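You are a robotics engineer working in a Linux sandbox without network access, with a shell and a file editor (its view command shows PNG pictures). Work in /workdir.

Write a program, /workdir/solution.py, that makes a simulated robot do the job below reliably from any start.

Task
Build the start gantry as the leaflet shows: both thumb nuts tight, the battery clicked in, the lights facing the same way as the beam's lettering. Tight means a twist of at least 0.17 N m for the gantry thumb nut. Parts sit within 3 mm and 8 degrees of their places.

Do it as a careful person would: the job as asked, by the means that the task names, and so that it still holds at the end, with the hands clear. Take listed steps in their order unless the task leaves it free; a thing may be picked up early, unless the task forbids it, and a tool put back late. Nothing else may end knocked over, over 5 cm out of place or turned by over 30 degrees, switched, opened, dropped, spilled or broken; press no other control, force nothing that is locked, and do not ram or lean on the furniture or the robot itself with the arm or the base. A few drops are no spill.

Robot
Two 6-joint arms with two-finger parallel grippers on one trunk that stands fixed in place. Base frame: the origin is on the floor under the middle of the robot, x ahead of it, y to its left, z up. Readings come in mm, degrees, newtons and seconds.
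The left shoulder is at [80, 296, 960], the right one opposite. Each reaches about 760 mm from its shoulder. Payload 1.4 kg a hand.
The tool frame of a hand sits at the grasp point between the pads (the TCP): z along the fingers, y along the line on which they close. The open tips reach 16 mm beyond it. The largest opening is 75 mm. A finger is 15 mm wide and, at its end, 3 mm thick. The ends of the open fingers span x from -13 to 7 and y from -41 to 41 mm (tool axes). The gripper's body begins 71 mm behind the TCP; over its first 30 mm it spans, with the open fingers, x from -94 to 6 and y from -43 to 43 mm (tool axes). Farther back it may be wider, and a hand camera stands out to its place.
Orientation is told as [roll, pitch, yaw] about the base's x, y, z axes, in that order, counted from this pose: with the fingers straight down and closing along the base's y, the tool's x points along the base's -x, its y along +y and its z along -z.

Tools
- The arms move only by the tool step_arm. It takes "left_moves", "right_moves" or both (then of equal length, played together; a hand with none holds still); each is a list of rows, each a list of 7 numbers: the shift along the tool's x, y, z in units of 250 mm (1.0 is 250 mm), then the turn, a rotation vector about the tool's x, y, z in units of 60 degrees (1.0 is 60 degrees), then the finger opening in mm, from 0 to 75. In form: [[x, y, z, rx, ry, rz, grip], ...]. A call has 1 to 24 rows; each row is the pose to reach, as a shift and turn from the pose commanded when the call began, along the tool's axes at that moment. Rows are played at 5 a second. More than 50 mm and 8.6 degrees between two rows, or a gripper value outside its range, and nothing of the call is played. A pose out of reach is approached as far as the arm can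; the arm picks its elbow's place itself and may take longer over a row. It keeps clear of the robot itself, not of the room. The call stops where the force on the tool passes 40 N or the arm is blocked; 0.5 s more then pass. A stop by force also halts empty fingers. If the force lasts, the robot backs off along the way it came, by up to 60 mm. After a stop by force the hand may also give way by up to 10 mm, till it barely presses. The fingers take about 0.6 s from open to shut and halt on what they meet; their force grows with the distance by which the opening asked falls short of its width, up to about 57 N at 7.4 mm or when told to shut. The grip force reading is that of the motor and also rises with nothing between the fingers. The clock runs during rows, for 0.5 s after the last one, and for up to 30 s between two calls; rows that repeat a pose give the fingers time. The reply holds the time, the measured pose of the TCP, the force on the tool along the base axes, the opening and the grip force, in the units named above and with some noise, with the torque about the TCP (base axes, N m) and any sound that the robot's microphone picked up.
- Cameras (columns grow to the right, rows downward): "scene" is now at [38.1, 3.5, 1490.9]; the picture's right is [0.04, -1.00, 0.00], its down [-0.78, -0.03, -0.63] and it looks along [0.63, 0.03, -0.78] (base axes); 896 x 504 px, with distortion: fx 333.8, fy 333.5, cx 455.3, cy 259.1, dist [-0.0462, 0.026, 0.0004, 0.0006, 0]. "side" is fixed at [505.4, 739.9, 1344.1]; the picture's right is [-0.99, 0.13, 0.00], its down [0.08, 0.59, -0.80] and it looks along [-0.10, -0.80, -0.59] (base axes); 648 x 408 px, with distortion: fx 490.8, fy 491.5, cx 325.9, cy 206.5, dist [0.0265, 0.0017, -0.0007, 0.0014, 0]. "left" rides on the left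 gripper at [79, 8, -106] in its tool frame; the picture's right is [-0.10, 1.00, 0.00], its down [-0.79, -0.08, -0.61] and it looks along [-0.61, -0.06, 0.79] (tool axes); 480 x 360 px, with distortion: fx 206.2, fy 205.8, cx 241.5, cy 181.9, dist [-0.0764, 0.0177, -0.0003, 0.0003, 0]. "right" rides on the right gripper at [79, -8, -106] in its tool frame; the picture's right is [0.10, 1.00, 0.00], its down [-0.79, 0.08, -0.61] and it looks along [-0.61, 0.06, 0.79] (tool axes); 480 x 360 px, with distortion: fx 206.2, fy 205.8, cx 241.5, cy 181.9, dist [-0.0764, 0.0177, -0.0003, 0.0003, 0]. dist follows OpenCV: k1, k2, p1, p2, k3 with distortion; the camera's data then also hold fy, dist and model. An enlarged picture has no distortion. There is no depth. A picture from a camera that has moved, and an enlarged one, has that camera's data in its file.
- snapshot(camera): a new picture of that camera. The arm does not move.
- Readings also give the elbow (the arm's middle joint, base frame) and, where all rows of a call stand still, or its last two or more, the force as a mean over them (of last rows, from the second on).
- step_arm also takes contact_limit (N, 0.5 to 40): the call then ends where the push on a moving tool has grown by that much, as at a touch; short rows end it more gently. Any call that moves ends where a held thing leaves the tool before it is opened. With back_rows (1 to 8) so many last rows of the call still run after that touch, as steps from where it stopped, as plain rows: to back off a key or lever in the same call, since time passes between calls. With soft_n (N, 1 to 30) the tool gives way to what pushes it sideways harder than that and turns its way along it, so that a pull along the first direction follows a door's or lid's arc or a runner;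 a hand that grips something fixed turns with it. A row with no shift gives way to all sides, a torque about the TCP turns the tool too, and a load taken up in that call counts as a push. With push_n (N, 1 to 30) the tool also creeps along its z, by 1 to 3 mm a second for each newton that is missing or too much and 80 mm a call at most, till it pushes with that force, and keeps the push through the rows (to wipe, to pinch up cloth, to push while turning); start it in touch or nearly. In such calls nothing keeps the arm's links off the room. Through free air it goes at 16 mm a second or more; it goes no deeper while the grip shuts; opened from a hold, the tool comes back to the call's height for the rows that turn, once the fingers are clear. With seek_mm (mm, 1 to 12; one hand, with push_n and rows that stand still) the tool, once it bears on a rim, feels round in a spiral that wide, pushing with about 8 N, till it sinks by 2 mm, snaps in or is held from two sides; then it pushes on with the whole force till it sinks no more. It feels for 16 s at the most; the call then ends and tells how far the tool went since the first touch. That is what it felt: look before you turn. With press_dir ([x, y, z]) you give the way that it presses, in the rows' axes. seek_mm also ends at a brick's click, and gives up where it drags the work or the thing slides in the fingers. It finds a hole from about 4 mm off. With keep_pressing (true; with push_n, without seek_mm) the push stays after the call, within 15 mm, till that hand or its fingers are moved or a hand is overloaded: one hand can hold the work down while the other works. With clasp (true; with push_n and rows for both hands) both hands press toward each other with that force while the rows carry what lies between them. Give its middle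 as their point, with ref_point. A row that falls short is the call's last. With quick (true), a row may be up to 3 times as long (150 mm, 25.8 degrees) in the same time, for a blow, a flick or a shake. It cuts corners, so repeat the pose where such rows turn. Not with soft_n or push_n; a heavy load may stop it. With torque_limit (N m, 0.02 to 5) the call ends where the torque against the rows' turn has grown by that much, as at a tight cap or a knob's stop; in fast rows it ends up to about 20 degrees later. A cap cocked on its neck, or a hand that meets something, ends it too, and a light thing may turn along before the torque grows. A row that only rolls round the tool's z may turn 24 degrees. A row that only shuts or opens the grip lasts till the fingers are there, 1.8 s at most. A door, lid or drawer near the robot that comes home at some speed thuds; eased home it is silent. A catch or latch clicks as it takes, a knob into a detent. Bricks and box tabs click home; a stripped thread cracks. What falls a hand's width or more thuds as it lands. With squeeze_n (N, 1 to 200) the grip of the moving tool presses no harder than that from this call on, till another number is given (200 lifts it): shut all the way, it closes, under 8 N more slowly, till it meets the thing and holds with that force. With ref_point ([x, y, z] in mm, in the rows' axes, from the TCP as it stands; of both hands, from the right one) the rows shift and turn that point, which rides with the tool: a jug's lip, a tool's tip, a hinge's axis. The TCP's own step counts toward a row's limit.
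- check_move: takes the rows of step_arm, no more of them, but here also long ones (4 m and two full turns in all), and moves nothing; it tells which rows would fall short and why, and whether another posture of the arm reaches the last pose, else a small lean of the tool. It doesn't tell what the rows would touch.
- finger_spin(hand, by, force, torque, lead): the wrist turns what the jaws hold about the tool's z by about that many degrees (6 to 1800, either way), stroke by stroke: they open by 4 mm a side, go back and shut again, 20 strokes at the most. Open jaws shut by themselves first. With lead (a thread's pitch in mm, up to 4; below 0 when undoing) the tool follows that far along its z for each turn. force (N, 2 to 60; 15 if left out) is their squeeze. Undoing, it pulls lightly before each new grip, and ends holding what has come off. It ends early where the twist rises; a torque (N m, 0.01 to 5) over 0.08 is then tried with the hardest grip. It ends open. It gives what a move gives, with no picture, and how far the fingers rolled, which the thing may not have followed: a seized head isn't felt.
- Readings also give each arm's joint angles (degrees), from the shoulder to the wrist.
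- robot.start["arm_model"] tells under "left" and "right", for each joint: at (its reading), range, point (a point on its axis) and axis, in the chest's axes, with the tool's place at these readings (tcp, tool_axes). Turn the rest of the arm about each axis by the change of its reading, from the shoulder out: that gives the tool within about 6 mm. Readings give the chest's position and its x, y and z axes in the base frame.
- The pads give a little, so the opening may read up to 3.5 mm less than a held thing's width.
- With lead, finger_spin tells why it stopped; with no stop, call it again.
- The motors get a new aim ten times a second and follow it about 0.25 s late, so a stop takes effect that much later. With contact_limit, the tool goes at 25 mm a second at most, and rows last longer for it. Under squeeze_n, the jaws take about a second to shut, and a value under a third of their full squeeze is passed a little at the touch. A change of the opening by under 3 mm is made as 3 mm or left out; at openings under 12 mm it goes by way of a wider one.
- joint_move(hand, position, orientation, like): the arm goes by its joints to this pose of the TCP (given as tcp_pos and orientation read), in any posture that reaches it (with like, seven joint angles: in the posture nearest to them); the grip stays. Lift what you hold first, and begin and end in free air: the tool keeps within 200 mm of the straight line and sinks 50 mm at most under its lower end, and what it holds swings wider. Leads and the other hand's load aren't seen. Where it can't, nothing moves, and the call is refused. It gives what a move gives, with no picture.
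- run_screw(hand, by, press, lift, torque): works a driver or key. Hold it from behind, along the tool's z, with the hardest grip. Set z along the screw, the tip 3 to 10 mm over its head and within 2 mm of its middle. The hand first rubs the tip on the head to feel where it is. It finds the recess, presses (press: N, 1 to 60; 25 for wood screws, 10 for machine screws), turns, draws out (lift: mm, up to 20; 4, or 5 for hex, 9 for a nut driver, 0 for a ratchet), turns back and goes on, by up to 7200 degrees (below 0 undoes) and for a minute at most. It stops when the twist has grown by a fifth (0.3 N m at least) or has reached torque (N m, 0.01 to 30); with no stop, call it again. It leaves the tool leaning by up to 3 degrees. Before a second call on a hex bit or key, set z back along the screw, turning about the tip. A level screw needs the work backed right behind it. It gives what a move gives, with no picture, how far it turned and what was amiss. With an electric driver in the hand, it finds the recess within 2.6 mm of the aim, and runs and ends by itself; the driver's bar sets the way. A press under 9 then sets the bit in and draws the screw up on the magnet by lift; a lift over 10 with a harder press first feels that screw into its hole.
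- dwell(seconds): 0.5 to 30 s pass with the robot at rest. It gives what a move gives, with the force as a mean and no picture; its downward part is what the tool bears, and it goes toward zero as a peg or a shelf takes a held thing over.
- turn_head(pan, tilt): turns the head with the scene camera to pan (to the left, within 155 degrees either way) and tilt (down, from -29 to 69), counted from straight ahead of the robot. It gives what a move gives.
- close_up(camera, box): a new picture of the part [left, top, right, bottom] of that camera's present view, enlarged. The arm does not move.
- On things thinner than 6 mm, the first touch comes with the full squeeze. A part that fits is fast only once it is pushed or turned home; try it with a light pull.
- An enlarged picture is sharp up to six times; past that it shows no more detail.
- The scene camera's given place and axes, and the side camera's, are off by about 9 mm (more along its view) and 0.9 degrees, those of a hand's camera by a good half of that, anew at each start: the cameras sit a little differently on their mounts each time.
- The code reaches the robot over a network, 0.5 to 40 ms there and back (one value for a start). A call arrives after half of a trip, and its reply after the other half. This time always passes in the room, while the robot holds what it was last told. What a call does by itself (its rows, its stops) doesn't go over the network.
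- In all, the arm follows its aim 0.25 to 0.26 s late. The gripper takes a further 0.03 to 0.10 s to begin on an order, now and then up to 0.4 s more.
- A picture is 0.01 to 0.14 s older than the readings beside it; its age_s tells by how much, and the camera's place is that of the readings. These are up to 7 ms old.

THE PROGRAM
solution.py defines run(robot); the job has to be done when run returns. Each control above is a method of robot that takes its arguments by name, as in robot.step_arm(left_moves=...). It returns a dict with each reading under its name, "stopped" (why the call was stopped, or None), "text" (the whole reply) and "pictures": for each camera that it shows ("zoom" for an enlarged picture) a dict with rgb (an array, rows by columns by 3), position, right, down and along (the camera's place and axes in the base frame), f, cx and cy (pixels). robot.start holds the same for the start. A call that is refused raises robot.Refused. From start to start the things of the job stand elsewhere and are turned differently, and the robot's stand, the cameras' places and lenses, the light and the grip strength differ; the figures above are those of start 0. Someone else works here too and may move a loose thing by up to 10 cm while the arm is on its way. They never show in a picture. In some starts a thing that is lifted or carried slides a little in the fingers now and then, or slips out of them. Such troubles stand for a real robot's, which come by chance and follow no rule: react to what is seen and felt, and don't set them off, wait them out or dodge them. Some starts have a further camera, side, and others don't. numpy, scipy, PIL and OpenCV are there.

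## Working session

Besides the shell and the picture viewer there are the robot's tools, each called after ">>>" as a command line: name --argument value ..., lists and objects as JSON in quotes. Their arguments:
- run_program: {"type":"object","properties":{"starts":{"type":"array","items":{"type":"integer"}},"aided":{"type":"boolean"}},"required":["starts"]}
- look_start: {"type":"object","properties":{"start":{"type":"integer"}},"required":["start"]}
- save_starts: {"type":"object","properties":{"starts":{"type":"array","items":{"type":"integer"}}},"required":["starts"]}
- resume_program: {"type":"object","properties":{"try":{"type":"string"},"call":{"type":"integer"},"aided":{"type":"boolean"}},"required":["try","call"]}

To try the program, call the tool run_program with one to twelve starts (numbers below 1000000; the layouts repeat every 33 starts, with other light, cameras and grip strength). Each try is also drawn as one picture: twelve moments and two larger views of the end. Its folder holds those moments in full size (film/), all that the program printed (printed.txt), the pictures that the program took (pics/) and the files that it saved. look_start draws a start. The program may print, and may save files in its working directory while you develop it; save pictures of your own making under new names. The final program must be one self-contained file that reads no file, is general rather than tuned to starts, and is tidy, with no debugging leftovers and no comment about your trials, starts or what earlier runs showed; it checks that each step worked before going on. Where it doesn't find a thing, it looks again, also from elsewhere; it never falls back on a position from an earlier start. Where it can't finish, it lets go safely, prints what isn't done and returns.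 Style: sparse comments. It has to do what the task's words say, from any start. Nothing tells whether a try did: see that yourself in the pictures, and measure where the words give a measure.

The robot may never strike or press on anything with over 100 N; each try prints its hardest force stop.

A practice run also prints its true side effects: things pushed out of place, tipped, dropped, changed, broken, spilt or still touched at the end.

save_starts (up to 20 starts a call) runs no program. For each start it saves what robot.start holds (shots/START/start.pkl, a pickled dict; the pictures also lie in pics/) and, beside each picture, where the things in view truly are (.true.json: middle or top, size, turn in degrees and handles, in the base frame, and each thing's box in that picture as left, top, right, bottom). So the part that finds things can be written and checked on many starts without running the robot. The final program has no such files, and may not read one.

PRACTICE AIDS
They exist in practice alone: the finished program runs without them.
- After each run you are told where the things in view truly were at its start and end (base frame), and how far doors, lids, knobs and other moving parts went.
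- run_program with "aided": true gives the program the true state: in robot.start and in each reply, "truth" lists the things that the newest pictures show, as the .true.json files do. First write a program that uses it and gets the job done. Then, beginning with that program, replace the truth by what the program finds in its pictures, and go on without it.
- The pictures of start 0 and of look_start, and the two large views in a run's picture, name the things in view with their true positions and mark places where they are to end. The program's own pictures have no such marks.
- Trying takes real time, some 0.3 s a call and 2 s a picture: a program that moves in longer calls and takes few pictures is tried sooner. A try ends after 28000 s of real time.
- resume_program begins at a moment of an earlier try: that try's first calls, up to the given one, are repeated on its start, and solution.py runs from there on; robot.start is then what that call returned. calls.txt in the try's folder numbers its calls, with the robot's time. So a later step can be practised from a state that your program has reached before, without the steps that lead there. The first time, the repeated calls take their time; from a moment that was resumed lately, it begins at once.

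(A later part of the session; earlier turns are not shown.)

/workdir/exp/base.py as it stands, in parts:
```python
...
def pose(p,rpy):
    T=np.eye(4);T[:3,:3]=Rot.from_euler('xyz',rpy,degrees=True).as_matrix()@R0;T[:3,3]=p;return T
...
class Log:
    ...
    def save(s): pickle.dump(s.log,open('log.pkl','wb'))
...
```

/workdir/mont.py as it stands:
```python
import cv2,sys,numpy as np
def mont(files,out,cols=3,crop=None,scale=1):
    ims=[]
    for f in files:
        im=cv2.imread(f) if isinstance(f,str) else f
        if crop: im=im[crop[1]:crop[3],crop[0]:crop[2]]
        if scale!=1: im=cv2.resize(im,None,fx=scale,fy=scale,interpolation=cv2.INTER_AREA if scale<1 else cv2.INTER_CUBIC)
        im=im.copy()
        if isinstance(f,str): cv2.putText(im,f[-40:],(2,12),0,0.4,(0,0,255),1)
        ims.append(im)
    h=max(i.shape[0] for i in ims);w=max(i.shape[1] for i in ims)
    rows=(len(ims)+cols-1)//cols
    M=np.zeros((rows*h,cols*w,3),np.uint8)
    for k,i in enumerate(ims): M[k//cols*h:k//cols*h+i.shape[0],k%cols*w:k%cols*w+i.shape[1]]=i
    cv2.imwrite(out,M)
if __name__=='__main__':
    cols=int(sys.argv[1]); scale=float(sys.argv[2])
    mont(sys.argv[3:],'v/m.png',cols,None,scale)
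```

```bash
cd /workdir; python3 mont.py 2 1 runs/004_start0/pics/062_left.png runs/004_start0/pics/063_zoom.png runs/004_start0/pics/064_zoom.png runs/004_start0/pics/066_zoom.png; cat runs/004_start0/pics/06*.json; python3 -c "
import cv2,glob
for f in sorted(glob.glob('runs/004_start0/pics/06*.png')): print(f,cv2.imread(f).shape)"
```

```text
{"position": [288.4, 207.3, 1025.4], "right": [0.0925, 0.9954, 0.0258], "down": [0.5313, -0.0712, 0.8442], "along": [0.8421, -0.0643, -0.5354], "f": 206.2, "cx": 241.5, "cy": 181.9, "fy": 205.8, "dist": [-0.0764, 0.0177, -0.0003, 0.0003, 0], "model": "radial", "age_s": 0.028}{"position": [288.4, 207.3, 1025.4], "right": [0.0925, 0.9954, 0.0258], "down": [0.5313, -0.0712, 0.8442], "along": [0.8421, -0.0643, -0.5354], "f": 393.8, "cx": 243.2, "cy": 162.5, "age_s": 0.038}{"position": [505.4, 739.9, 1344.1], "right": [-0.9918, 0.1274, 0.0], "down": [0.0758, 0.5896, -0.8041], "along": [-0.1025, -0.7976, -0.5945], "f": 811.2, "cx": 243.5, "cy": 338.7, "age_s": 0.093}{"position": [288.4, 207.1, 1025.4], "right": [0.0937, 0.9953, 0.0258], "down": [0.5313, -0.0719, 0.8441], "along": [0.842, -0.0653, -0.5355], "f": 399.0, "cx": 243.0, "cy": 162.4, "age_s": 0.032}runs/004_start0/pics/062_left.png (360, 480, 3)
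runs/004_start0/pics/063_zoom.png (358, 480, 3)
runs/004_start0/pics/064_zoom.png (411, 648, 3)
runs/004_start0/pics/066_zoom.png (358, 480, 3)
```

View /workdir/v/m.png

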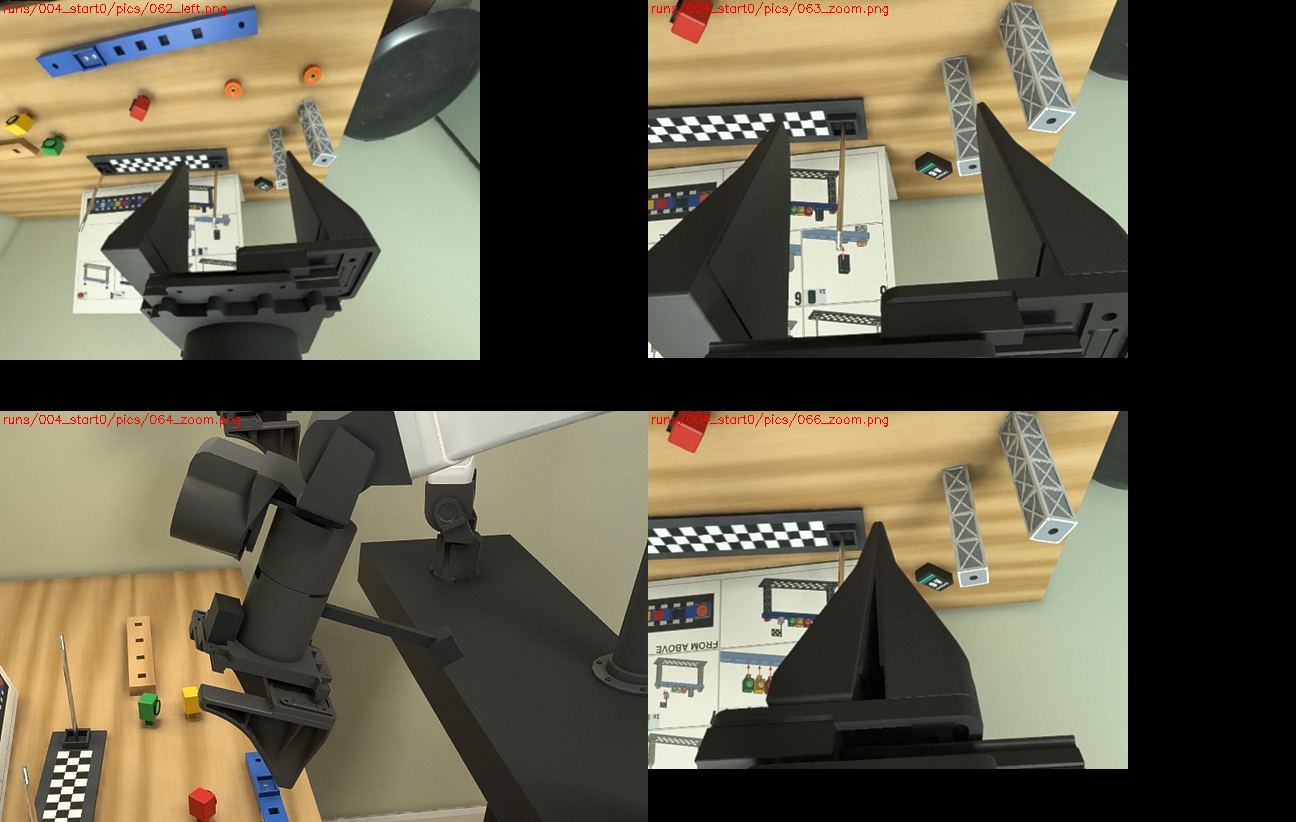

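```bash
cd /workdir; cat > k0.py <<'EOF'
import pickle,numpy as np
from scipy.spatial.transform import Rotation as Rot
np.set_printoptions(precision=2,suppress=True,linewidth=200)
for h in ['left','right']:
  out=[]
  for s in range(36):
    m=pickle.load(open(f'shots/{s}/start.pkl','rb'))['arm_model'][h]
    P=np.array(m['point']);A=np.array(m['axis']);at=np.array(m['at']);tcp=np.array(m['tcp']);X=np.array(m['tool_axes'])
    goal=np.array([0,0,0,90,0,90,0.])
    for j in [0,1,3,4,5,6]:
        R=Rot.from_rotvec(A[j]/np.linalg.norm(A[j])*(goal[j]-at[j]),degrees=True).as_matrix()
        P[j+1:]=(P[j+1:]-P[j])@R.T+P[j];A[j+1:]=A[j+1:]@R.T;tcp=R@(tcp-P[j])+P[j];X=X@R.T
    out.append(np.vstack([P,A,tcp,X]))
  out=np.array(out);np.set_printoptions(precision=3);print(h);print(np.hstack([out.mean(0),out.std(0)]))
EOF
python3 k0.py
```

```text
left
[[ 60.    300.    -40.9     0.      0.      0.   ]
 [ 79.997 299.976  -0.      0.03    0.03    0.   ]
 [ 79.997 299.976  -0.      0.03    0.03    0.   ]
 [ 80.001 299.973 264.006   0.03    0.023   0.03 ]
 [324.997 299.972 323.99    0.029   0.031   0.033]
 [399.001 299.996 363.489   0.049   0.037   0.043]
 [434.283 300.01  323.987   0.042   0.037   0.048]
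 [  0.      0.     -1.      0.      0.      0.   ]
 [ -0.      1.      0.      0.      0.      0.   ]
 [  0.      0.      0.      0.      0.      0.   ]
 [ -0.      1.     -0.      0.      0.      0.   ]
 [ -0.      1.     -0.      0.      0.      0.   ]
 [  0.     -0.      1.      0.      0.      0.   ]
 [ -1.     -0.      0.      0.      0.      0.   ]
 [565.29  300.014 279.981   0.048   0.042   0.053]
 [ -0.      0.     -1.      0.      0.      0.   ]
 [ -0.      1.      0.      0.      0.      0.   ]
 [  1.      0.     -0.      0.      0.      0.   ]]
right
[[  60.    -300.     -40.9      0.       0.       0.   ]
 [  79.998 -299.967   -0.       0.029    0.035    0.   ]
 [  79.998 -299.967   -0.       0.029    0.035    0.   ]
 [  79.996 -299.978  264.009    0.028    0.026    0.03 ]
 [ 325.005 -299.972  324.       0.036    0.032    0.034]
 [ 399.004 -300.002  363.496    0.063    0.034    0.05 ]
 [ 434.309 -299.998  323.99     0.037    0.039    0.054]
 [   0.       0.       1.       0.       0.       0.   ]
 [  -0.       1.       0.       0.       0.       0.   ]
 [   0.       0.       0.       0.       0.       0.   ]
 [  -0.       1.      -0.       0.       0.       0.   ]
 [  -0.       1.      -0.       0.       0.       0.   ]
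 [  -0.       0.      -1.       0.       0.       0.   ]
 [   1.       0.      -0.       0.       0.       0.   ]
 [ 565.302 -300.004  279.997    0.059    0.046    0.061]
 [  -0.      -0.      -1.       0.       0.       0.   ]
 [   0.       1.      -0.       0.       0.       0.   ]
 [   1.       0.      -0.       0.       0.       0.   ]]
```

```bash
cd /workdir; cat > exp/kin.py <<'EOF'
RAD=np.pi/180
SIDE={'left':1,'right':-1}
def rx(a): c,s=np.cos(a),np.sin(a); return np.array([[1,0,0],[0,c,-s],[0,s,c]])
def ry(a): c,s=np.cos(a),np.sin(a); return np.array([[c,0,s],[0,1,0],[-s,0,c]])
def rz(a): c,s=np.cos(a),np.sin(a); return np.array([[c,-s,0],[s,c,0],[0,0,1]])
RT=np.array([[0,0,1.],[0,1,0],[-1,0,0]])
def fk(h,q):
    R=rz(q[0]);p=np.array([60,300*SIDE[h],960.])+R@[20,0,0]
    R=R@ry(q[1]);p=p+R@[0,0,264]
    R=R@ry(q[2]);p=p+R@[245,0,60]
    R=R@ry(q[3]);p=p+R@[74,0,0]
    R=R@rz(q[4])@rx(q[5]);p=p+R@[166.3,0,-44]
    T=np.eye(4);T[:3,:3]=R@RT;T[:3,3]=p;return T
def ik(h,T):
    R=T[:3,:3]@RT.T;w=T[:3,3]-R@[166.3,0,-44]-[60,300*SIDE[h],960.]
    q1=math.atan2(w[1],w[0]);M=rz(-q1)@R
    q5=math.asin(M[1,0]);ps=math.atan2(-M[2,0],M[0,0]);q6=math.atan2(-M[1,2],M[1,1])
    r=math.hypot(w[0],w[1])-20-74*math.cos(ps);z=w[2]+74*math.sin(ps)
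    a,b=264,math.hypot(245,60);d=math.hypot(r,z)
    q2=math.atan2(r,z)-math.acos((a*a+d*d-b*b)/(2*a*d))
    q3=math.pi-math.acos((a*a+b*b-d*d)/(2*a*b))-math.atan2(245,60)
    return np.array([q1,q2,q3,ps-q2-q3,q5,q6])
def qread(h,x):
    j=x[h+'_joint angles'];s=SIDE[h]
    return np.array([-s*j[0],j[1],j[3]-90,j[4],s*(j[5]-90),-s*j[6]])*RAD
def qmeas(h,x):
    q=qread(h,x);T=pose(x[h+'_tcp_pos'],x[h+'_orientation'])
    def res(v):
        F=fk(h,v);return np.r_[(v-q)/RAD/0.04,(F[:3,3]-T[:3,3])/0.1,Rot.from_matrix(F[:3,:3]@T[:3,:3].T).as_rotvec()/RAD/0.05]
    r0=res(q);J=np.array([(res(q+1e-5*e)-r0)/1e-5 for e in np.eye(6)]).T
    return q-np.linalg.lstsq(J,r0,rcond=None)[0]
class Arm:
    def __init__(s,r,h):
        s.r=r;s.h=h;s.g=75;s.C=r.T(h)
    def play(s,qs,**k):
        for i in range(0,len(qs),24):
            Ci=np.linalg.inv(s.C);rw=[]
            for q in qs[i:i+24]:
                T=fk(s.h,q);D=Ci@T
                rw.append([*(D[:3,3]/250),*(Rot.from_matrix(D[:3,:3]).as_rotvec(degrees=True)/60),s.g])
            x=s.r.step_arm(**{s.h+'_moves':rw},**k);s.C=T
        s.r.log[-1][2]['qc']=np.array(qs)
        return x
    def qc(s): return ik(s.h,s.C)
    def q(s): return qmeas(s.h,s.r.last)
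    def goq(s,q,hold=1,step=4):
        q0=s.qc();n=max(1,int(np.ceil(np.abs(q-q0).max()/RAD/step)))
        while True:
            qs=[q0+(q-q0)*k/n for k in range(n+1)];Ts=[fk(s.h,v) for v in qs]
            if all(np.linalg.norm(a[:3,3]-b[:3,3])<45 and Rot.from_matrix(a[:3,:3].T@b[:3,:3]).magnitude()<8*RAD for a,b in zip(Ts,Ts[1:])):break
            n+=1
        return s.play(qs[1:]+[q]*hold)
    def go(s,p,rpy,**k): return s.goq(ik(s.h,pose(p,rpy)),**k)
EOF
cat > exp/e2.py <<'EOF'
def run(robot):
    np.set_printoptions(precision=2,suppress=True,linewidth=200)
    r=Log(robot);h='left';a=Arm(r,h)
    x=r.joint_move(hand=h,position=[400,200,950],orientation=[0,-20,0]);a.C=pose([400,200,950],[0,-20,0]);q0=a.qc()
    def show(tag):
        x=r.last;print(tag,((a.qc()-q0)/RAD),((a.q()-q0)/RAD),r.T(h)[:3,3]-fk(h,q0)[:3,3],x[h+'_contact_force'],x[h+'_moment'])
    a.play([q0]*3);show('start')
    for d in [0.2]*8+[-0.2]*16+[0.2]*8:
        a.play([a.qc()+d*RAD]);show('stair')
    rng=np.random.default_rng(0)
    for n in [1,3,8]:
        for k in range(4):
            s=np.array([1,1,1,1,1,1])*(-1)**k
            a.goq(q0+s*2.5*RAD)
            a.play([q0+s*2.5*RAD*(1-(i+1)/n) for i in range(n)]);show('approach%d %d'%(n,s[0]))
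            a.play([q0]*3);show('   hold')
    for amp,n in [(1.2,8),(1.2,16),(1.0,23)]:
        for k in range(4):
            s=np.array([1,1,1,1,1,1])*(-1)**k
            a.goq(q0+s*2.5*RAD)
            a.play([q0+np.array([.4,1,1,.6,.6,.6])*amp*RAD*(-1)**i*(1-i/n) for i in range(n+1)]);show('dither%d %d'%(n,s[0]))
    r.save()
EOF
cat exp/base.py exp/kin.py exp/e2.py > solution.py
```

```text
(no output)
```

>>> run_program --starts '[0]'

```text
start 0: the program crashed; ended at 72 s after 74 calls; force stops 0; side effects: none; picture: runs/005_start0/film.png
truly, at the start (base frame, mm): gantry base middle [612.0, 8.0, 820.0], turned 85.0 degrees; gantry beam middle [378.0, 90.0, 751.0], turned 92.0 degrees; truss tower middle [563.0, 257.0, 800.0], turned -83.0 degrees; truss tower middle [511.0, 310.0, 800.0], turned -111.0 degrees; red start light middle [457.0, 49.0, 760.0], turned -46.0 degrees; yellow start light middle [451.0, -163.0, 760.0], turned -83.0 degrees; green start light middle [507.0, -154.0, 760.0], turned -112.0 degrees; chequered flag middle [367.0, -207.0, 784.0], turned 73.0 degrees; gantry thumb nut middle [450.0, 309.0, 746.0], turned -62.0 degrees; gantry thumb nut middle [458.0, 193.0, 746.0], turned -8.0 degrees; block battery middle [730.0, 232.0, 749.0], turned -46.0 degrees
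truly, at the end (base frame, mm): gantry base middle [612.0, 8.0, 820.0], turned 85.0 degrees; gantry beam middle [378.0, 90.0, 751.0], turned 92.0 degrees; truss tower middle [563.0, 257.0, 800.0], turned -83.0 degrees; truss tower middle [511.0, 310.0, 800.0], turned -111.0 degrees; red start light middle [457.0, 49.0, 760.0], turned -46.0 degrees; yellow start light middle [451.0, -163.0, 760.0], turned -83.0 degrees; green start light middle [507.0, -154.0, 760.0], turned -112.0 degrees; chequered flag middle [367.0, -207.0, 784.0], turned 73.0 degrees; gantry thumb nut middle [450.0, 309.0, 746.0], turned -62.0 degrees; gantry thumb nut middle [458.0, 193.0, 746.0], turned -8.0 degrees; block battery middle [730.0, 232.0, 749.0], turned -46.0 degrees; start gantry leaflet middle [755.0, -37.0, 883.0], turned -89.0 degrees
3, -2.5] [0.08, 0.06, -0.03]
   hold [-0.  0. -0.  0.  0.  0.] [0.24 1.24 0.9  0.97 0.62 0.54] [ -7.5   6.1 -12. ] [1.4, 0.8, -1.9] [0.07, 0.04, -0.02]
approach3 -1 [-0.  0. -0.  0.  0.  0.] [-0.53 -1.07 -0.92 -0.79 -0.8  -0.85] [ 5.7 -8.4 11.6] [-1.7, -0.1, 1.1] [-0.07, -0.05, 0.05]
   hold [-0.  0. -0.  0.  0.  0.] [-0.47 -0.84 -0.92 -0.26 -0.7  -0.67] [ 3.7 -6.9  9.8] [-0.5, -0.6, 1.3] [-0.08, -0.03, 0.01]
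approach8 1 [-0.  0. -0.  0.  0.  0.] [0.3  1.28 1.32 0.95 0.7  0.84] [ -9.3   7.5 -14.3] [-0.1, 0.7, -2.3] [0.1, 0.03, -0.04]
   hold [-0.  0. -0.  0.  0.  0.] [0.28 1.26 0.99 0.94 0.64 0.69] [ -7.7   6.7 -12.6] [0.8, 0.8, -1.8] [0.07, 0.05, 0.0]
approach8 -1 [-0.  0. -0.  0.  0.  0.] [-0.6  -1.14 -0.89 -0.73 -0.75 -0.73] [ 5.2 -8.3 11.9] [-0.1, -0.6, 2.0] [-0.09, -0.07, 0.04]
   hold [-0.  0. -0.  0.  0.  0.] [-0.57 -1.13 -0.86 -0.69 -0.76 -0.64] [ 5.  -8.1 11.6] [-0.6, 0.0, 2.4] [-0.08, -0.05, 0.06]
approach8 1 [-0.  0. -0.  0.  0.  0.] [0.16 1.34 1.06 1.04 0.83 0.47] [ -8.5   6.6 -13.4] [0.4, 0.9, -2.0] [0.1, 0.04, 0.0]
   hold [-0.  0. -0.  0.  0.  0.] [0.14 1.3  1.05 0.91 0.7  0.43] [ -8.    5.8 -13.1] [-0.3, 0.5, -2.2] [0.08, 0.02, -0.06]
approach8 -1 [-0.  0. -0.  0.  0.  0.] [-0.55 -1.   -0.94 -0.7  -0.7  -0.57] [ 5.5 -7.9 11.2] [0.1, -1.3, 1.0] [-0.11, -0.05, 0.01]
   hold [-0.  0. -0.  0.  0.  0.] [-0.54 -1.   -0.91 -0.69 -0.68 -0.47] [ 5.3 -7.6 11. ] [-1.1, -0.9, 2.2] [-0.03, -0.01, 0.02]
dither8 1 [-0.  0. -0.  0.  0.  0.] [0.05 0.8  0.89 0.52 0.43 0.38] [-5.9  3.8 -9.4] [-0.3, 1.0, -2.7] [0.06, 0.01, 0.0]
Traceback (most recent call last):
  File "solution.py", line 100, in run
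    a.play([q0+np.array([.4,1,1,.6,.6,.6])*amp*RAD*(-1)**i*(1-i/n) for i in range(n+1)]);show('dither%d %d'%(n,s[0]))
    ~~~~~~^^^^^^^^^^^^^^^^^^^^^^^^^^^^^^^^^^^^^^^^^^^^^^^^^^^^^^^^^^^^^^^^^^^^^^^^^^^^^^
  File "solution.py", line 67, in play
    x=s.r.step_arm(**{s.h+'_moves':rw},**k);s.C=T
  File "solution.py", line 20, in f
    r=getattr(s.r,n)(**k); r['wall']=time.time()-t; s.add(n,k,r); return r
Refused: row 1 steps farther than a row can; nothing moved
```

```bash
cd /workdir; d=$(ls -d runs/* | tail -1); cat $d/printed.txt | cut -c1-200 | sed 's/  */ /g'
```

```text
start [-0. 0. -0. 0. 0. 0.] [ 0.13 -0.66 1.05 0.76 -0.91 0.72] [-8.2 1.1 -1.9] [-3.0, 0.7, -0.8] [0.0, 0.05, -0.04]
stair [0.2 0.2 0.2 0.2 0.2 0.2] [ 0.26 -0.62 1.01 0.73 -0.68 0.74] [-7.5 2.5 -2. ] [-2.9, 1.2, -1.2] [0.01, 0.04, -0.05]
stair [0.4 0.4 0.4 0.4 0.4 0.4] [ 0.3 -0.42 1. 0.72 -0.38 0.74] [-7.2 3.5 -3.1] [-4.6, 0.9, -1.3] [0.05, 0.02, -0.04]
stair [0.6 0.6 0.6 0.6 0.6 0.6] [ 0.38 -0.32 1.04 0.7 -0.04 0.77] [-6.8 5. -3.8] [-2.7, 0.3, -0.4] [-0.04, 0.02, -0.02]
stair [0.8 0.8 0.8 0.8 0.8 0.8] [ 0.44 -0.32 1.04 0.68 0.11 0.85] [-6.5 5.8 -3.8] [-2.1, -0.4, 0.6] [-0.02, 0.04, -0.06]
stair [1. 1. 1. 1. 1. 1.] [ 0.55 -0.24 1.04 0.72 0.33 0.85] [-6.3 7.1 -4.2] [-1.1, -0.1, 1.0] [-0.03, 0.01, -0.03]
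stair [1.2 1.2 1.2 1.2 1.2 1.2] [ 0.74 -0.02 1.05 0.7 0.55 0.84] [-5.9 8.8 -5.5] [-1.7, -0.8, 1.3] [-0.04, -0.01, -0.01]
stair [1.4 1.4 1.4 1.4 1.4 1.4] [1.15 0.17 1.08 0.72 0.63 0.87] [-5.5 11.6 -6.8] [-0.7, -1.1, 1.5] [-0.11, 0.0, 0.02]
stair [1.6 1.6 1.6 1.6 1.6 1.6] [1.23 0.67 1.07 0.94 0.8 1.04] [-6.2 12.9 -9.6] [-0.7, -1.8, 0.9] [-0.1, -0.04, 0.02]
stair [1.4 1.4 1.4 1.4 1.4 1.4] [1.24 0.65 1.09 0.95 0.8 1.04] [-6.4 13. -9.6] [-2.5, 0.1, 0.2] [-0.06, -0.04, 0.03]
stair [1.2 1.2 1.2 1.2 1.2 1.2] [1.16 0.65 1.08 0.96 0.81 1.05] [-6.5 12.6 -9.5] [-0.9, -1.3, 0.9] [-0.03, 0.0, 0.0]
stair [1. 1. 1. 1. 1. 1.] [0.97 0.68 1.07 1. 0.79 0.94] [-6.9 11.3 -9.7] [-1.9, 1.1, -0.8] [-0.04, 0.01, 0.0]
stair [0.8 0.8 0.8 0.8 0.8 0.8] [0.94 0.66 1.09 0.96 0.75 0.94] [-6.9 11. -9.6] [-3.5, 0.7, -0.8] [0.01, -0.01, 0.0]
stair [0.6 0.6 0.6 0.6 0.6 0.6] [0.91 0.65 1.06 0.95 0.7 0.97] [-6.8 10.7 -9.4] [-2.3, 1.9, -1.6] [0.0, -0.03, 0.01]
stair [0.4 0.4 0.4 0.4 0.4 0.4] [0.91 0.64 1.02 0.96 0.62 0.93] [-6.8 10.4 -9.2] [-1.9, 1.3, -1.8] [0.04, 0.02, -0.04]
stair [0.2 0.2 0.2 0.2 0.2 0.2] [0.43 0.62 0.78 0.97 0.65 0.56] [-6.4 7.1 -7.9] [-2.6, 2.0, -2.1] [0.01, 0.03, -0.04]
stair [-0. 0. 0. -0. 0. -0.] [0.31 0.58 0.77 0.82 0.61 0.46] [-5.9 6. -7.6] [-0.4, 1.2, -1.0] [0.08, 0.09, -0.04]
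stair [-0.2 -0.2 -0.2 -0.2 -0.2 -0.2] [0.13 0.56 0.7 0.66 0.49 0.24] [-5.4 4.2 -7.1] [0.7, 1.0, -1.6] [0.08, 0.09, -0.01]
stair [-0.4 -0.4 -0.4 -0.4 -0.4 -0.4] [0.01 0.54 0.69 0.34 0.21 0.05] [-4.5 2.1 -6.8] [1.2, 0.6, -2.3] [0.1, 0.02, -0.03]
stair [-0.6 -0.6 -0.6 -0.6 -0.6 -0.6] [-0.35 0.54 0.65 0.15 0.12 -0.06] [-4.2 -0.6 -6.4] [0.2, 0.8, -2.5] [0.05, 0.04, -0.03]
stair [-0.8 -0.8 -0.8 -0.8 -0.8 -0.8] [-0.46 0.55 0.04 0.11 -0.09 -0.34] [-1.6 -3. -3.5] [-0.3, 0.7, -3.0] [0.07, 0.04, -0.02]
stair [-1. -1. -1. -1. -1. -1.] [-0.76 0.49 -0. 0.05 -0.27 -0.66] [-1.9 -5.7 -2.9] [0.5, 0.3, -2.7] [0.06, 0.05, -0.05]
stair [-1.2 -1.2 -1.2 -1.2 -1.2 -1.2] [-0.85 -0.02 -0.12 -0.15 -0.49 -0.85] [-0.8 -7.4 0.8] [1.2, 0.0, -2.5] [0.08, 0.04, -0.03]
stair [-1.4 -1.4 -1.4 -1.4 -1.4 -1.4] [-1.11 -0.08 -0.67 -0.28 -0.65 -0.94] [ 1.5 -10.4 4.1] [-0.9, 0.1, -1.5] [0.07, 0.01, -0.02]
stair [-1.6 -1.6 -1.6 -1.6 -1.6 -1.6] [-1.33 -0.27 -0.71 -0.5 -0.75 -1.12] [ 2.1 -12.5 5.5] [0.9, 0.9, -2.7] [0.1, 0.05, 0.01]
stair [-1.4 -1.4 -1.4 -1.4 -1.4 -1.4] [-1.35 -0.33 -0.71 -0.67 -0.86 -1.12] [ 2.6 -13.1 6. ] [1.9, 0.1, -0.8] [0.06, 0.06, 0.0]
stair [-1.2 -1.2 -1.2 -1.2 -1.2 -1.2] [-1.19 -0.34 -0.69 -0.66 -0.88 -1.04] [ 2.7 -12.2 6. ] [-0.6, 0.0, -1.2] [0.03, 0.0, -0.01]
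stair [-1. -1. -1. -1. -1. -1.] [-1.16 -0.34 -0.7 -0.65 -0.77 -1.06] [ 2.9 -11.7 6. ] [-0.1, 0.8, -1.4] [-0.01, 0.0, 0.03]
stair [-0.8 -0.8 -0.8 -0.8 -0.8 -0.8] [-1.06 -0.31 -0.68 -0.67 -0.78 -1.03] [ 3.1 -11.1 5.7] [0.1, -0.8, 0.1] [0.02, -0.02, 0.02]
stair [-0.6 -0.6 -0.6 -0.6 -0.6 -0.6] [-0.87 -0.31 -0.68 -0.64 -0.8 -0.98] [ 3.3 -10. 5.7] [0.2, -1.2, -1.0] [-0.01, -0.03, 0.09]
stair [-0.4 -0.4 -0.4 -0.4 -0.4 -0.4] [-0.83 -0.34 -0.63 -0.68 -0.71 -0.96] [ 3.4 -9.5 5.7] [2.5, -2.5, 1.8] [-0.02, -0.01, 0.08]
stair [-0.2 -0.2 -0.2 -0.2 -0.2 -0.2] [-0.71 -0.33 -0.66 -0.67 -0.7 -0.86] [ 3.8 -8.7 5.8] [3.0, -1.8, 1.2] [-0.03, 0.0, 0.04]
stair [-0. 0. 0. -0. 0. -0.] [-0.35 -0.31 -0.59 -0.45 -0.66 -0.46] [ 3.3 -5.7 5.1] [0.5, -1.2, 0.9] [-0.05, 0.0, 0.05]
approach1 1 [-0. 0. -0. 0. 0. 0.] [0.31 1.21 1.06 1.11 0.72 0.74] [ -8.5 7.3 -12.7] [0.3, 0.6, -2.5] [0.06, 0.1, -0.02]
 hold [-0. 0. -0. 0. 0. 0.] [0.31 1.16 0.99 1.05 0.53 0.56] [ -8.2 6.5 -12.1] [-0.5, 0.9, -3.1] [0.04, 0.06, -0.05]
approach1 -1 [-0. 0. -0. 0. 0. 0.] [-0.17 -1.34 -1.12 -0.76 -0.97 -0.84] [ 6.9 -6.8 14.3] [0.1, -1.4, 1.6] [-0.14, -0.02, 0.03]
 hold [-0. 0. -0. 0. 0. 0.] [-0.15 -1.27 -0.85 -0.55 -0.76 -0.38] [ 5.1 -5.2 12.3] [-0.4, -0.2, 1.8] [-0.13, -0.04, 0.02]
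approach1 1 [-0. 0. -0. 0. 0. 0.] [0.25 1.23 1.01 1.11 0.6 0.77] [ -8.5 6.7 -12.6] [0.3, 0.5, -2.9] [0.07, 0.06, -0.07]
 hold [-0. 0. -0. 0. 0. 0.] [0.23 1.18 1.02 0.98 0.62 0.37] [ -8.1 6.1 -12.3] [0.9, 0.2, -2.8] [0.04, 0.05, -0.01]
approach1 -1 [-0. 0. -0. 0. 0. 0.] [-0.34 -1.19 -0.58 -0.85 -0.65 -0.66] [ 4.9 -6.2 10.6] [0.2, 0.1, 0.7] [-0.08, -0.04, 0.01]
 hold [-0. 0. -0. 0. 0. 0.] [-0.3 -0.87 -0.59 -0.62 -0.69 -0.44] [ 4. -5.7 8.6] [-1.2, -0.7, 1.5] [-0.06, -0.03, 0.01]
approach3 1 [-0. 0. -0. 0. 0. 0.] [0.27 1.27 0.76 1. 0.63 0.55] [ -6.9 6.2 -11.6] [1.8, 0.4, -1.9] [0.1, 0.03, -0.07]
 hold [-0. 0. -0. 0. 0. 0.] [0.26 1.18 0.78 0.92 0.54 0.55] [ -6.7 5.8 -11.2] [1.4, 0.7, -1.9] [0.02, 0.1, -0.03]
approach3 -1 [-0. 0. -0. 0. 0. 0.] [-0.32 -1.16 -0.92 -0.74 -0.87 -0.84] [ 5.8 -7.1 12.2] [-0.1, -0.5, 2.8] [-0.09, -0.05, 0.01]
 hold [-0. 0. -0. 0. 0. 0.] [-0.28 -0.94 -0.9 -0.45 -0.6 -0.66] [ 4.8 -5.7 10.5] [-0.3, -0.6, 2.8] [-0.09, -0.07, 0.01]
approach3 1 [-0. 0. -0. 0. 0. 0.] [0.24 1.26 0.92 1.11 0.81 0.76] [ -7.9 7. -12.3] [0.2, 0.3, -2.5] [0.08, 0.06, -0.03]
 hold [-0. 0. -0. 0. 0. 0.] [0.24 1.24 0.9 0.97 0.62 0.54] [ -7.5 6.1 -12. ] [1.4, 0.8, -1.9] [0.07, 0.04, -0.02]
approach3 -1 [-0. 0. -0. 0. 0. 0.] [-0.53 -1.07 -0.92 -0.79 -0.8 -0.85] [ 5.7 -8.4 11.6] [-1.7, -0.1, 1.1] [-0.07, -0.05, 0.05]
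 hold [-0. 0. -0. 0. 0. 0.] [-0.47 -0.84 -0.92 -0.26 -0.7 -0.67] [ 3.7 -6.9 9.8] [-0.5, -0.6, 1.3] [-0.08, -0.03, 0.01]
approach8 1 [-0. 0. -0. 0. 0. 0.] [0.3 1.28 1.32 0.95 0.7 0.84] [ -9.3 7.5 -14.3] [-0.1, 0.7, -2.3] [0.1, 0.03, -0.04]
 hold [-0. 0. -0. 0. 0. 0.] [0.28 1.26 0.99 0.94 0.64 0.69] [ -7.7 6.7 -12.6] [0.8, 0.8, -1.8] [0.07, 0.05, 0.0]
approach8 -1 [-0. 0. -0. 0. 0. 0.] [-0.6 -1.14 -0.89 -0.73 -0.75 -0.73] [ 5.2 -8.3 11.9] [-0.1, -0.6, 2.0] [-0.09, -0.07, 0.04]
 hold [-0. 0. -0. 0. 0. 0.] [-0.57 -1.13 -0.86 -0.69 -0.76 -0.64] [ 5. -8.1 11.6] [-0.6, 0.0, 2.4] [-0.08, -0.05, 0.06]
approach8 1 [-0. 0. -0. 0. 0. 0.] [0.16 1.34 1.06 1.04 0.83 0.47] [ -8.5 6.6 -13.4] [0.4, 0.9, -2.0] [0.1, 0.04, 0.0]
 hold [-0. 0. -0. 0. 0. 0.] [0.14 1.3 1.05 0.91 0.7 0.43] [ -8. 5.8 -13.1] [-0.3, 0.5, -2.2] [0.08, 0.02, -0.06]
approach8 -1 [-0. 0. -0. 0. 0. 0.] [-0.55 -1. -0.94 -0.7 -0.7 -0.57] [ 5.5 -7.9 11.2] [0.1, -1.3, 1.0] [-0.11, -0.05, 0.01]
 hold [-0. 0. -0. 0. 0. 0.] [-0.54 -1. -0.91 -0.69 -0.68 -0.47] [ 5.3 -7.6 11. ] [-1.1, -0.9, 2.2] [-0.03, -0.01, 0.02]
dither8 1 [-0. 0. -0. 0. 0. 0.] [0.05 0.8 0.89 0.52 0.43 0.38] [-5.9 3.8 -9.4] [-0.3, 1.0, -2.7] [0.06, 0.01, 0.0]
Traceback (most recent call last):
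 File "solution.py", line 100, in run
 a.play([q0+np.array([.4,1,1,.6,.6,.6])*amp*RAD*(-1)**i*(1-i/n) for i in range(n+1)]);show('dither%d %d'%(n,s[0]))
 ~~~~~~^^^^^^^^^^^^^^^^^^^^^^^^^^^^^^^^^^^^^^^^^^^^^^^^^^^^^^^^^^^^^^^^^^^^^^^^^^^^^^
 File "solution.py", line 67, in play
 x=s.r.step_arm(**{s.h+'_moves':rw},**k);s.C=T
 File "solution.py", line 20, in f
 r=getattr(s.r,n)(**k); r['wall']=time.time()-t; s.add(n,k,r); return r
Refused: row 1 steps farther than a row can; nothing moved
```

```bash
cd /workdir; cat >> exp/kin.py <<'EOF'
def frame(p,z,y):
    z=np.array(z,float);z/=np.linalg.norm(z);y=np.array(y,float);y-=z*(y@z);y/=np.linalg.norm(y)
    T=np.eye(4);T[:3,:3]=np.array([np.cross(y,z),y,z]).T;T[:3,3]=p;return T
def proj(c,P):
    d=np.atleast_2d(P)-c['position'];x=d@c['right']/(d@c['along']);y=d@c['down']/(d@c['along'])
    if 'dist' in c:
        r2=x*x+y*y;k=1+c['dist'][0]*r2+c['dist'][1]*r2*r2;x=x*k;y=y*k
    return np.c_[c['cx']+c['f']*x,c['cy']+c['f']*y]
def zoom(r,cam,c,p,z):
    H,W=c['rgb'].shape[:2];u,v=proj(c,p)[0];w,h=W/z/2,H/z/2
    u=np.clip(u,w,W-w);v=np.clip(v,h,H-h)
    return r.close_up(camera=cam,box=[int(u-w),int(v-h),int(u+w),int(v+h)])
def ffgo(a,q):
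    D=np.array([.35,1.15,.95,.8,.7,.6])*RAD
    a.goq(q+np.sign(q-a.q())*D)
EOF
cat > exp/e3.py <<'EOF'
def run(robot):
    np.set_printoptions(precision=2,suppress=True,linewidth=200)
    r=Log(robot);L=Arm(r,'left');R=Arm(r,'right')
    L.go([250,560,1000],[0,0,40])
    r.turn_head(pan=0,tilt=50)
    c=r.snapshot(camera='scene')['pictures']['scene']
    p=np.array([380,-20,1080.]);d=p-c['position'];d/=np.linalg.norm(d)
    R.go([330,-300,1050],[0,-40,0])
    for y in [np.cross([0,1,0],d),d,-d]:
        T=frame(p,[0,1,0],y);q=ik('right',T);print(q/RAD)
        if abs(q[5])>2.05: continue
        ffgo(R,q)
        for g in [75,24,0]:
            R.g=g;R.play([R.qc()]*4)
            zoom(r,'scene',c,p-[0,35,0],9)
            if g==75: zoom(r,'scene',c,p-[0,140,0],2.8)
            print(len(r.log),r.last['right_width'],r.T('right')[:3].ravel())
    r.save()
EOF
cat exp/base.py exp/kin.py exp/e3.py > solution.py
```

```text
(no output)
```

>>> run_program --starts '[0]' --aided true

```text
start 0: the program ran to its end; ended at 28 s after 20 calls; force stops 0; side effects: none; picture: runs/006_start0/film.png
truly, at the start (base frame, mm): gantry base middle [612.0, 8.0, 820.0], turned 85.0 degrees; gantry beam middle [378.0, 90.0, 751.0], turned 92.0 degrees; truss tower middle [563.0, 257.0, 800.0], turned -83.0 degrees; truss tower middle [511.0, 310.0, 800.0], turned -111.0 degrees; red start light middle [457.0, 49.0, 760.0], turned -46.0 degrees; yellow start light middle [451.0, -163.0, 760.0], turned -83.0 degrees; green start light middle [507.0, -154.0, 760.0], turned -112.0 degrees; chequered flag middle [367.0, -207.0, 784.0], turned 73.0 degrees; gantry thumb nut middle [450.0, 309.0, 746.0], turned -62.0 degrees; gantry thumb nut middle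 [458.0, 193.0, 746.0], turned -8.0 degrees; block battery middle [730.0, 232.0, 749.0], turned -46.0 degrees
truly, at the end (base frame, mm): gantry base middle [612.0, 8.0, 820.0], turned 85.0 degrees; gantry beam middle [378.0, 90.0, 751.0], turned 92.0 degrees; truss tower middle [563.0, 257.0, 800.0], turned -83.0 degrees; truss tower middle [511.0, 310.0, 800.0], turned -111.0 degrees; red start light middle [457.0, 49.0, 760.0], turned -46.0 degrees; yellow start light middle [451.0, -163.0, 760.0], turned -83.0 degrees; green start light middle [507.0, -154.0, 760.0], turned -112.0 degrees; chequered flag middle [367.0, -207.0, 784.0], turned 73.0 degrees; gantry thumb nut middle [450.0, 309.0, 746.0], turned -62.0 degrees; gantry thumb nut middle [458.0, 193.0, 746.0], turned -8.0 degrees; block battery middle [730.0, 232.0, 749.0], turned -46.0 degrees; start gantry leaflet middle [755.0, -37.0, 883.0], turned -89.0 degrees
[ 21.28  -1.67  41.28 -39.61  68.72 -39.58]
9 75.0 [   0.63   -0.78    0.    380.5    -0.     -0.      1.    -20.2    -0.78   -0.63   -0.   1076.6 ]
11 24.4 [   0.64   -0.77   -0.    380.8    -0.     -0.      1.    -20.1    -0.77   -0.64   -0.   1076.8 ]
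13 0.0 [   0.64   -0.77   -0.    380.7    -0.     -0.      1.    -19.9    -0.77   -0.64   -0.   1076.6 ]
[  21.67    6.09   50.21  -56.3    68.33 -129.58]
[ 17.81  11.18  28.67 -39.86  72.19  50.42]
17 74.9 [  -0.76   -0.65   -0.01  379.3    -0.     -0.01    1.    -18.9    -0.65    0.76    0.   1078.8 ]
19 23.9 [  -0.76   -0.65   -0.01  379.2    -0.01   -0.01    1.    -18.8    -0.65    0.76    0.   1078.9 ]
21 0.0 [  -0.76   -0.65   -0.01  379.1    -0.01   -0.01    1.    -18.5    -0.65    0.76    0.   1079.1 ]
```

```bash
cd /workdir; d=$(ls -d runs/* | tail -1); ls $d/pics/*.png; cat $d/pics/*zoom.json | tr '}' '\n' | cut -c150-
```

```text
runs/006_start0/pics/000_left.png
runs/006_start0/pics/000_right.png
runs/006_start0/pics/000_scene.png
runs/006_start0/pics/000_side.png
runs/006_start0/pics/003_scene.png
runs/006_start0/pics/008_zoom.png
runs/006_start0/pics/009_zoom.png
runs/006_start0/pics/011_zoom.png
runs/006_start0/pics/013_zoom.png
runs/006_start0/pics/017_zoom.png
runs/006_start0/pics/018_zoom.png
runs/006_start0/pics/020_zoom.png
runs/006_start0/pics/023_zoom.png
, "cx": 145.8, "cy": 235.7, "age_s": 0.027
 "cx": 169.9, "cy": 247.6, "age_s": 0.047
, "cx": 145.8, "cy": 235.7, "age_s": 0.031
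, "cx": 145.8, "cy": 235.7, "age_s": 0.025
, "cx": 145.8, "cy": 235.7, "age_s": 0.028
 "cx": 169.9, "cy": 247.6, "age_s": 0.015
, "cx": 145.8, "cy": 235.7, "age_s": 0.042
, "cx": 145.8, "cy": 235.7, "age_s": 0.016
```

```bash
cd /workdir; d=runs/006_start0/pics; python3 mont.py 2 1 $d/008_zoom.png $d/009_zoom.png $d/011_zoom.png $d/018_zoom.png $d/017_zoom.png $d/020_zoom.png; cat $d/008_zoom.json
```

```text
{"position": [39.2, -0.0, 1492.2], "right": [0.0002, -1.0, 0.0], "down": [-0.7668, -0.0002, -0.6418], "along": [0.6418, 0.0001, -0.7668], "f": 2981.9, "cx": 145.8, "cy": 235.7, "age_s": 0.027}
```

View /workdir/v/m.png

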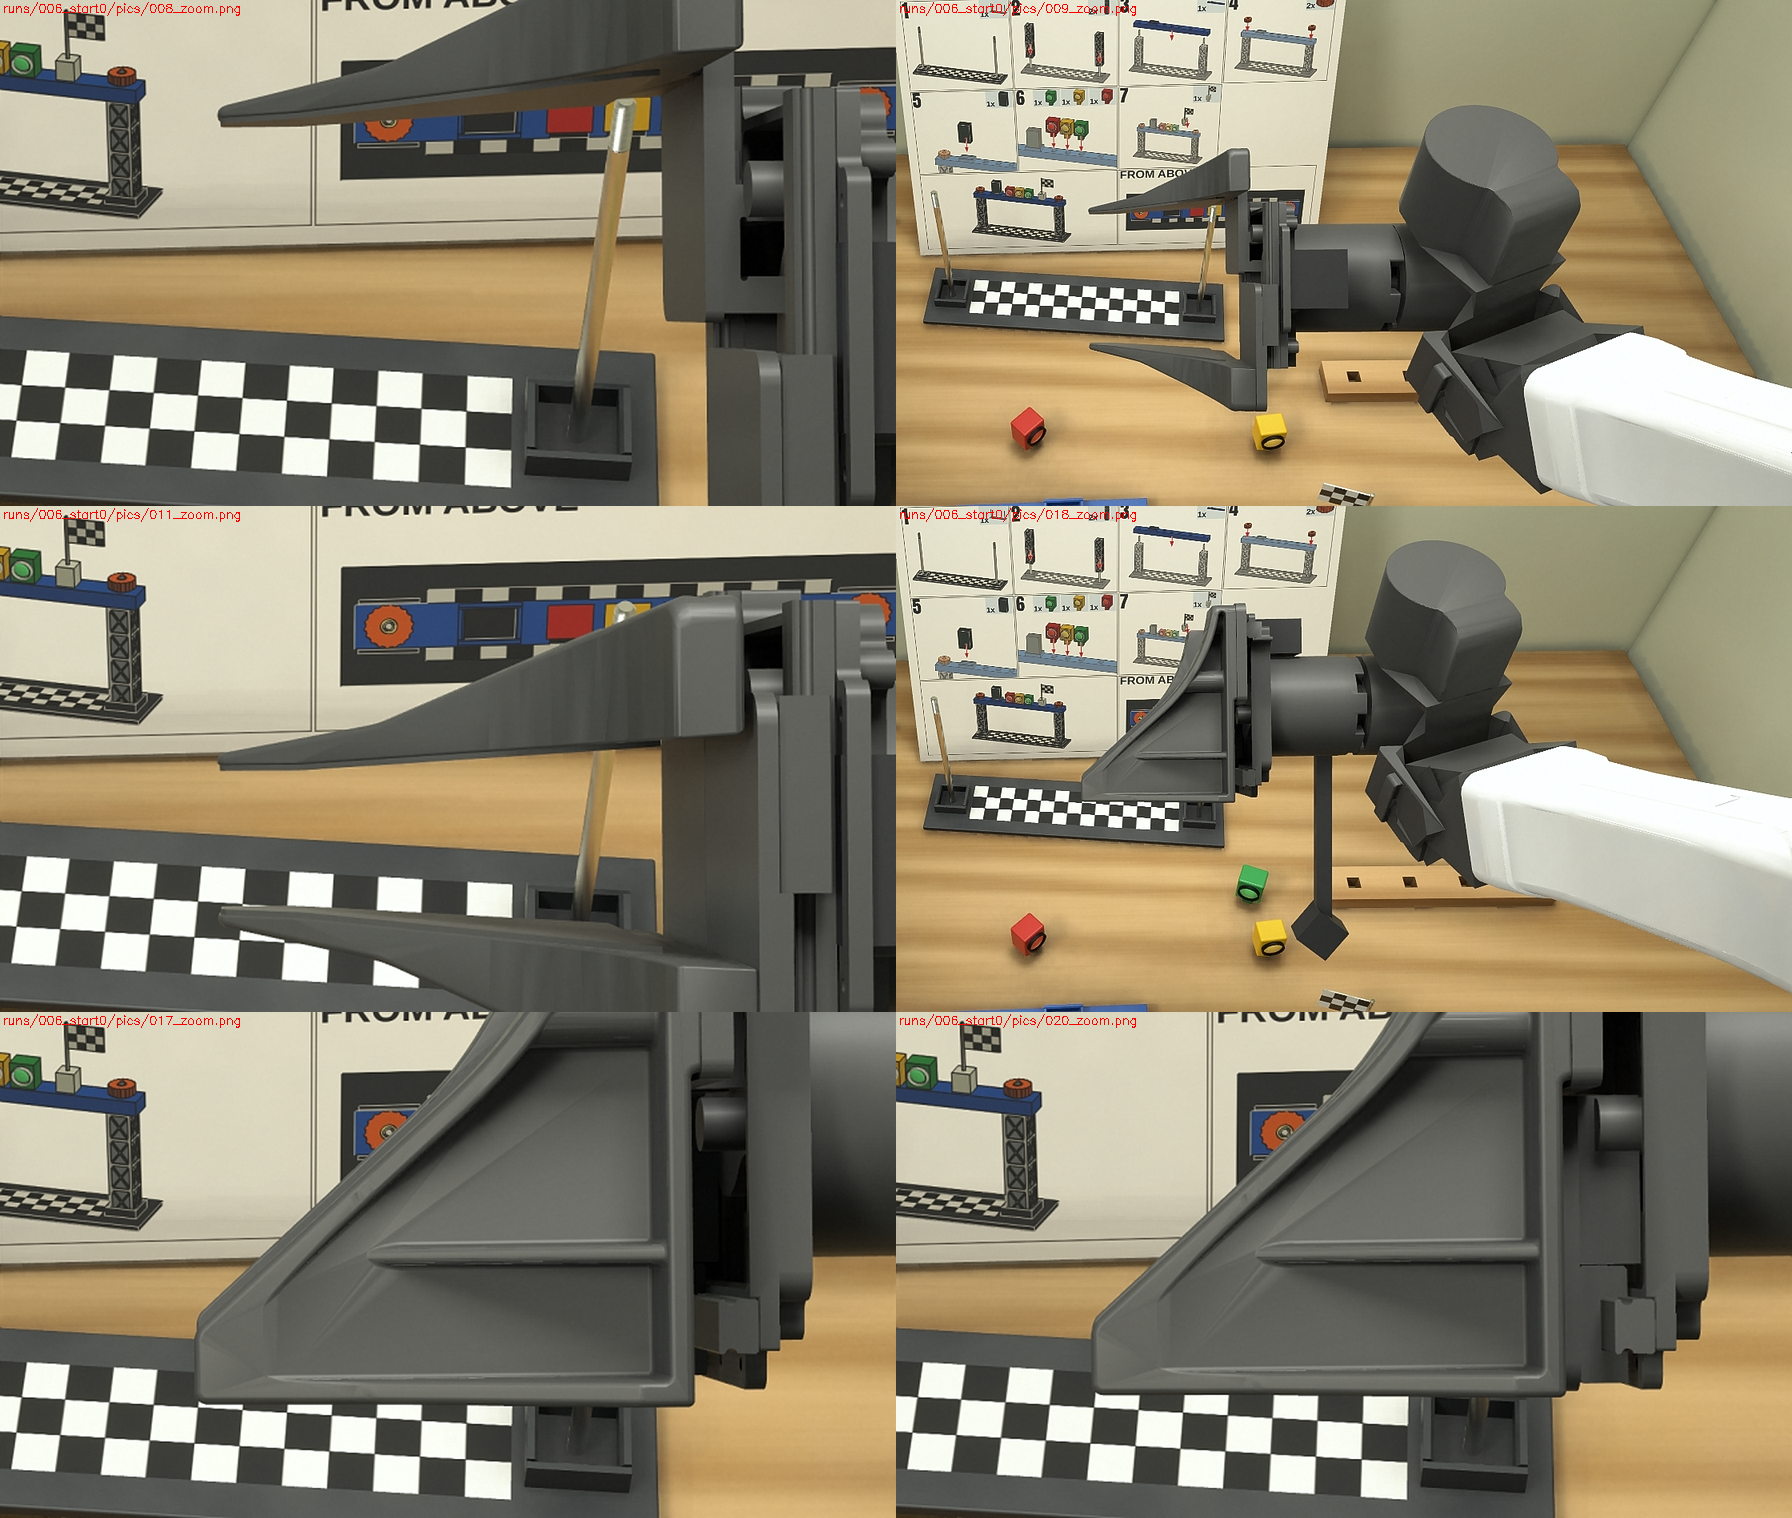

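```bash
cd /workdir; cat > exp/e4.py <<'EOF'
LO=np.array([-140,-80,-86,-86,-85,-115])*RAD;HI=np.array([140,110,83,86,85,115])*RAD
def run(robot):
    np.set_printoptions(precision=2,suppress=True,linewidth=200)
    r=Log(robot);A={'left':Arm(r,'left'),'right':Arm(r,'right')}
    def park(h):
        q=A[h].q();T=fk(h,q);A[h].go([min(T[0,3],330),T[1,3],1000],[0,-15,0]);A[h].go([230,600*SIDE[h],1000],[0,-15,50*SIDE[h]])
    park('left');park('right')
    r.turn_head(pan=0,tilt=58)
    x=r.snapshot(camera='scene');c=x['pictures']['scene'];th=x['truth']
    idx=[]
    for t in th:
        if 'leaf' in t['name']: continue
        zoom(r,'scene',c,t['centre'],4 if 'base' in t['name'] else 6);idx.append((len(r.log)-1,t['name']))
    base=[t for t in th if 'base' in t['name']][0]
    rng=np.random.default_rng(1)
    for h in A:
        a=A[h]
        for t in th:
            p=np.array(t['centre'])
            if 'leaf' in t['name']: continue
            if 'base' not in t['name'] and (p[1]>0)!=(h=='left'): continue
            if 'base' in t['name']: p[2]=770
            want=8 if 'base' in t['name'] else 2
            for k in range(3000):
                T=pose([rng.uniform(250,base['centre'][0]-40),rng.uniform(-100,450)*SIDE[h],rng.uniform(940,1000)],[rng.uniform(-25,25),rng.uniform(-45,15),rng.uniform(-100,100)])
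                try:q=ik(h,T)
                except ValueError: continue
                if (q<LO).any() or (q>HI).any(): continue
                cam=T[:3,:3]@[79,0,-106]+T[:3,3];d=T[:3,:3].T@(p-cam);dist=np.linalg.norm(d);d/=dist
                al=np.array([-.61,0,.79]);dn=np.array([-.79,0,-.61])
                if cam[2]<950 or d@al<.8 or d@dn/(d@al)>(-.35 if 'base' in t['name'] else -.2) or d@dn/(d@al)<-.6 or dist>330+k/6: continue
                ffgo(a,q);a.play([a.qc()])
                cc=r.snapshot(camera=h)['pictures'][h]
                big='base' in t['name'] or 'beam' in t['name']
                zoom(r,h,cc,p,1.8 if big else (3.5 if 'tower' in t['name'] else 6));idx.append((len(r.log)-1,t['name']))
                want-=1
                if not want:break
        park(h)
    print(idx)
    r.save()
EOF
cat exp/base.py exp/kin.py exp/e4.py > solution.py
```

```text
(no output)
```

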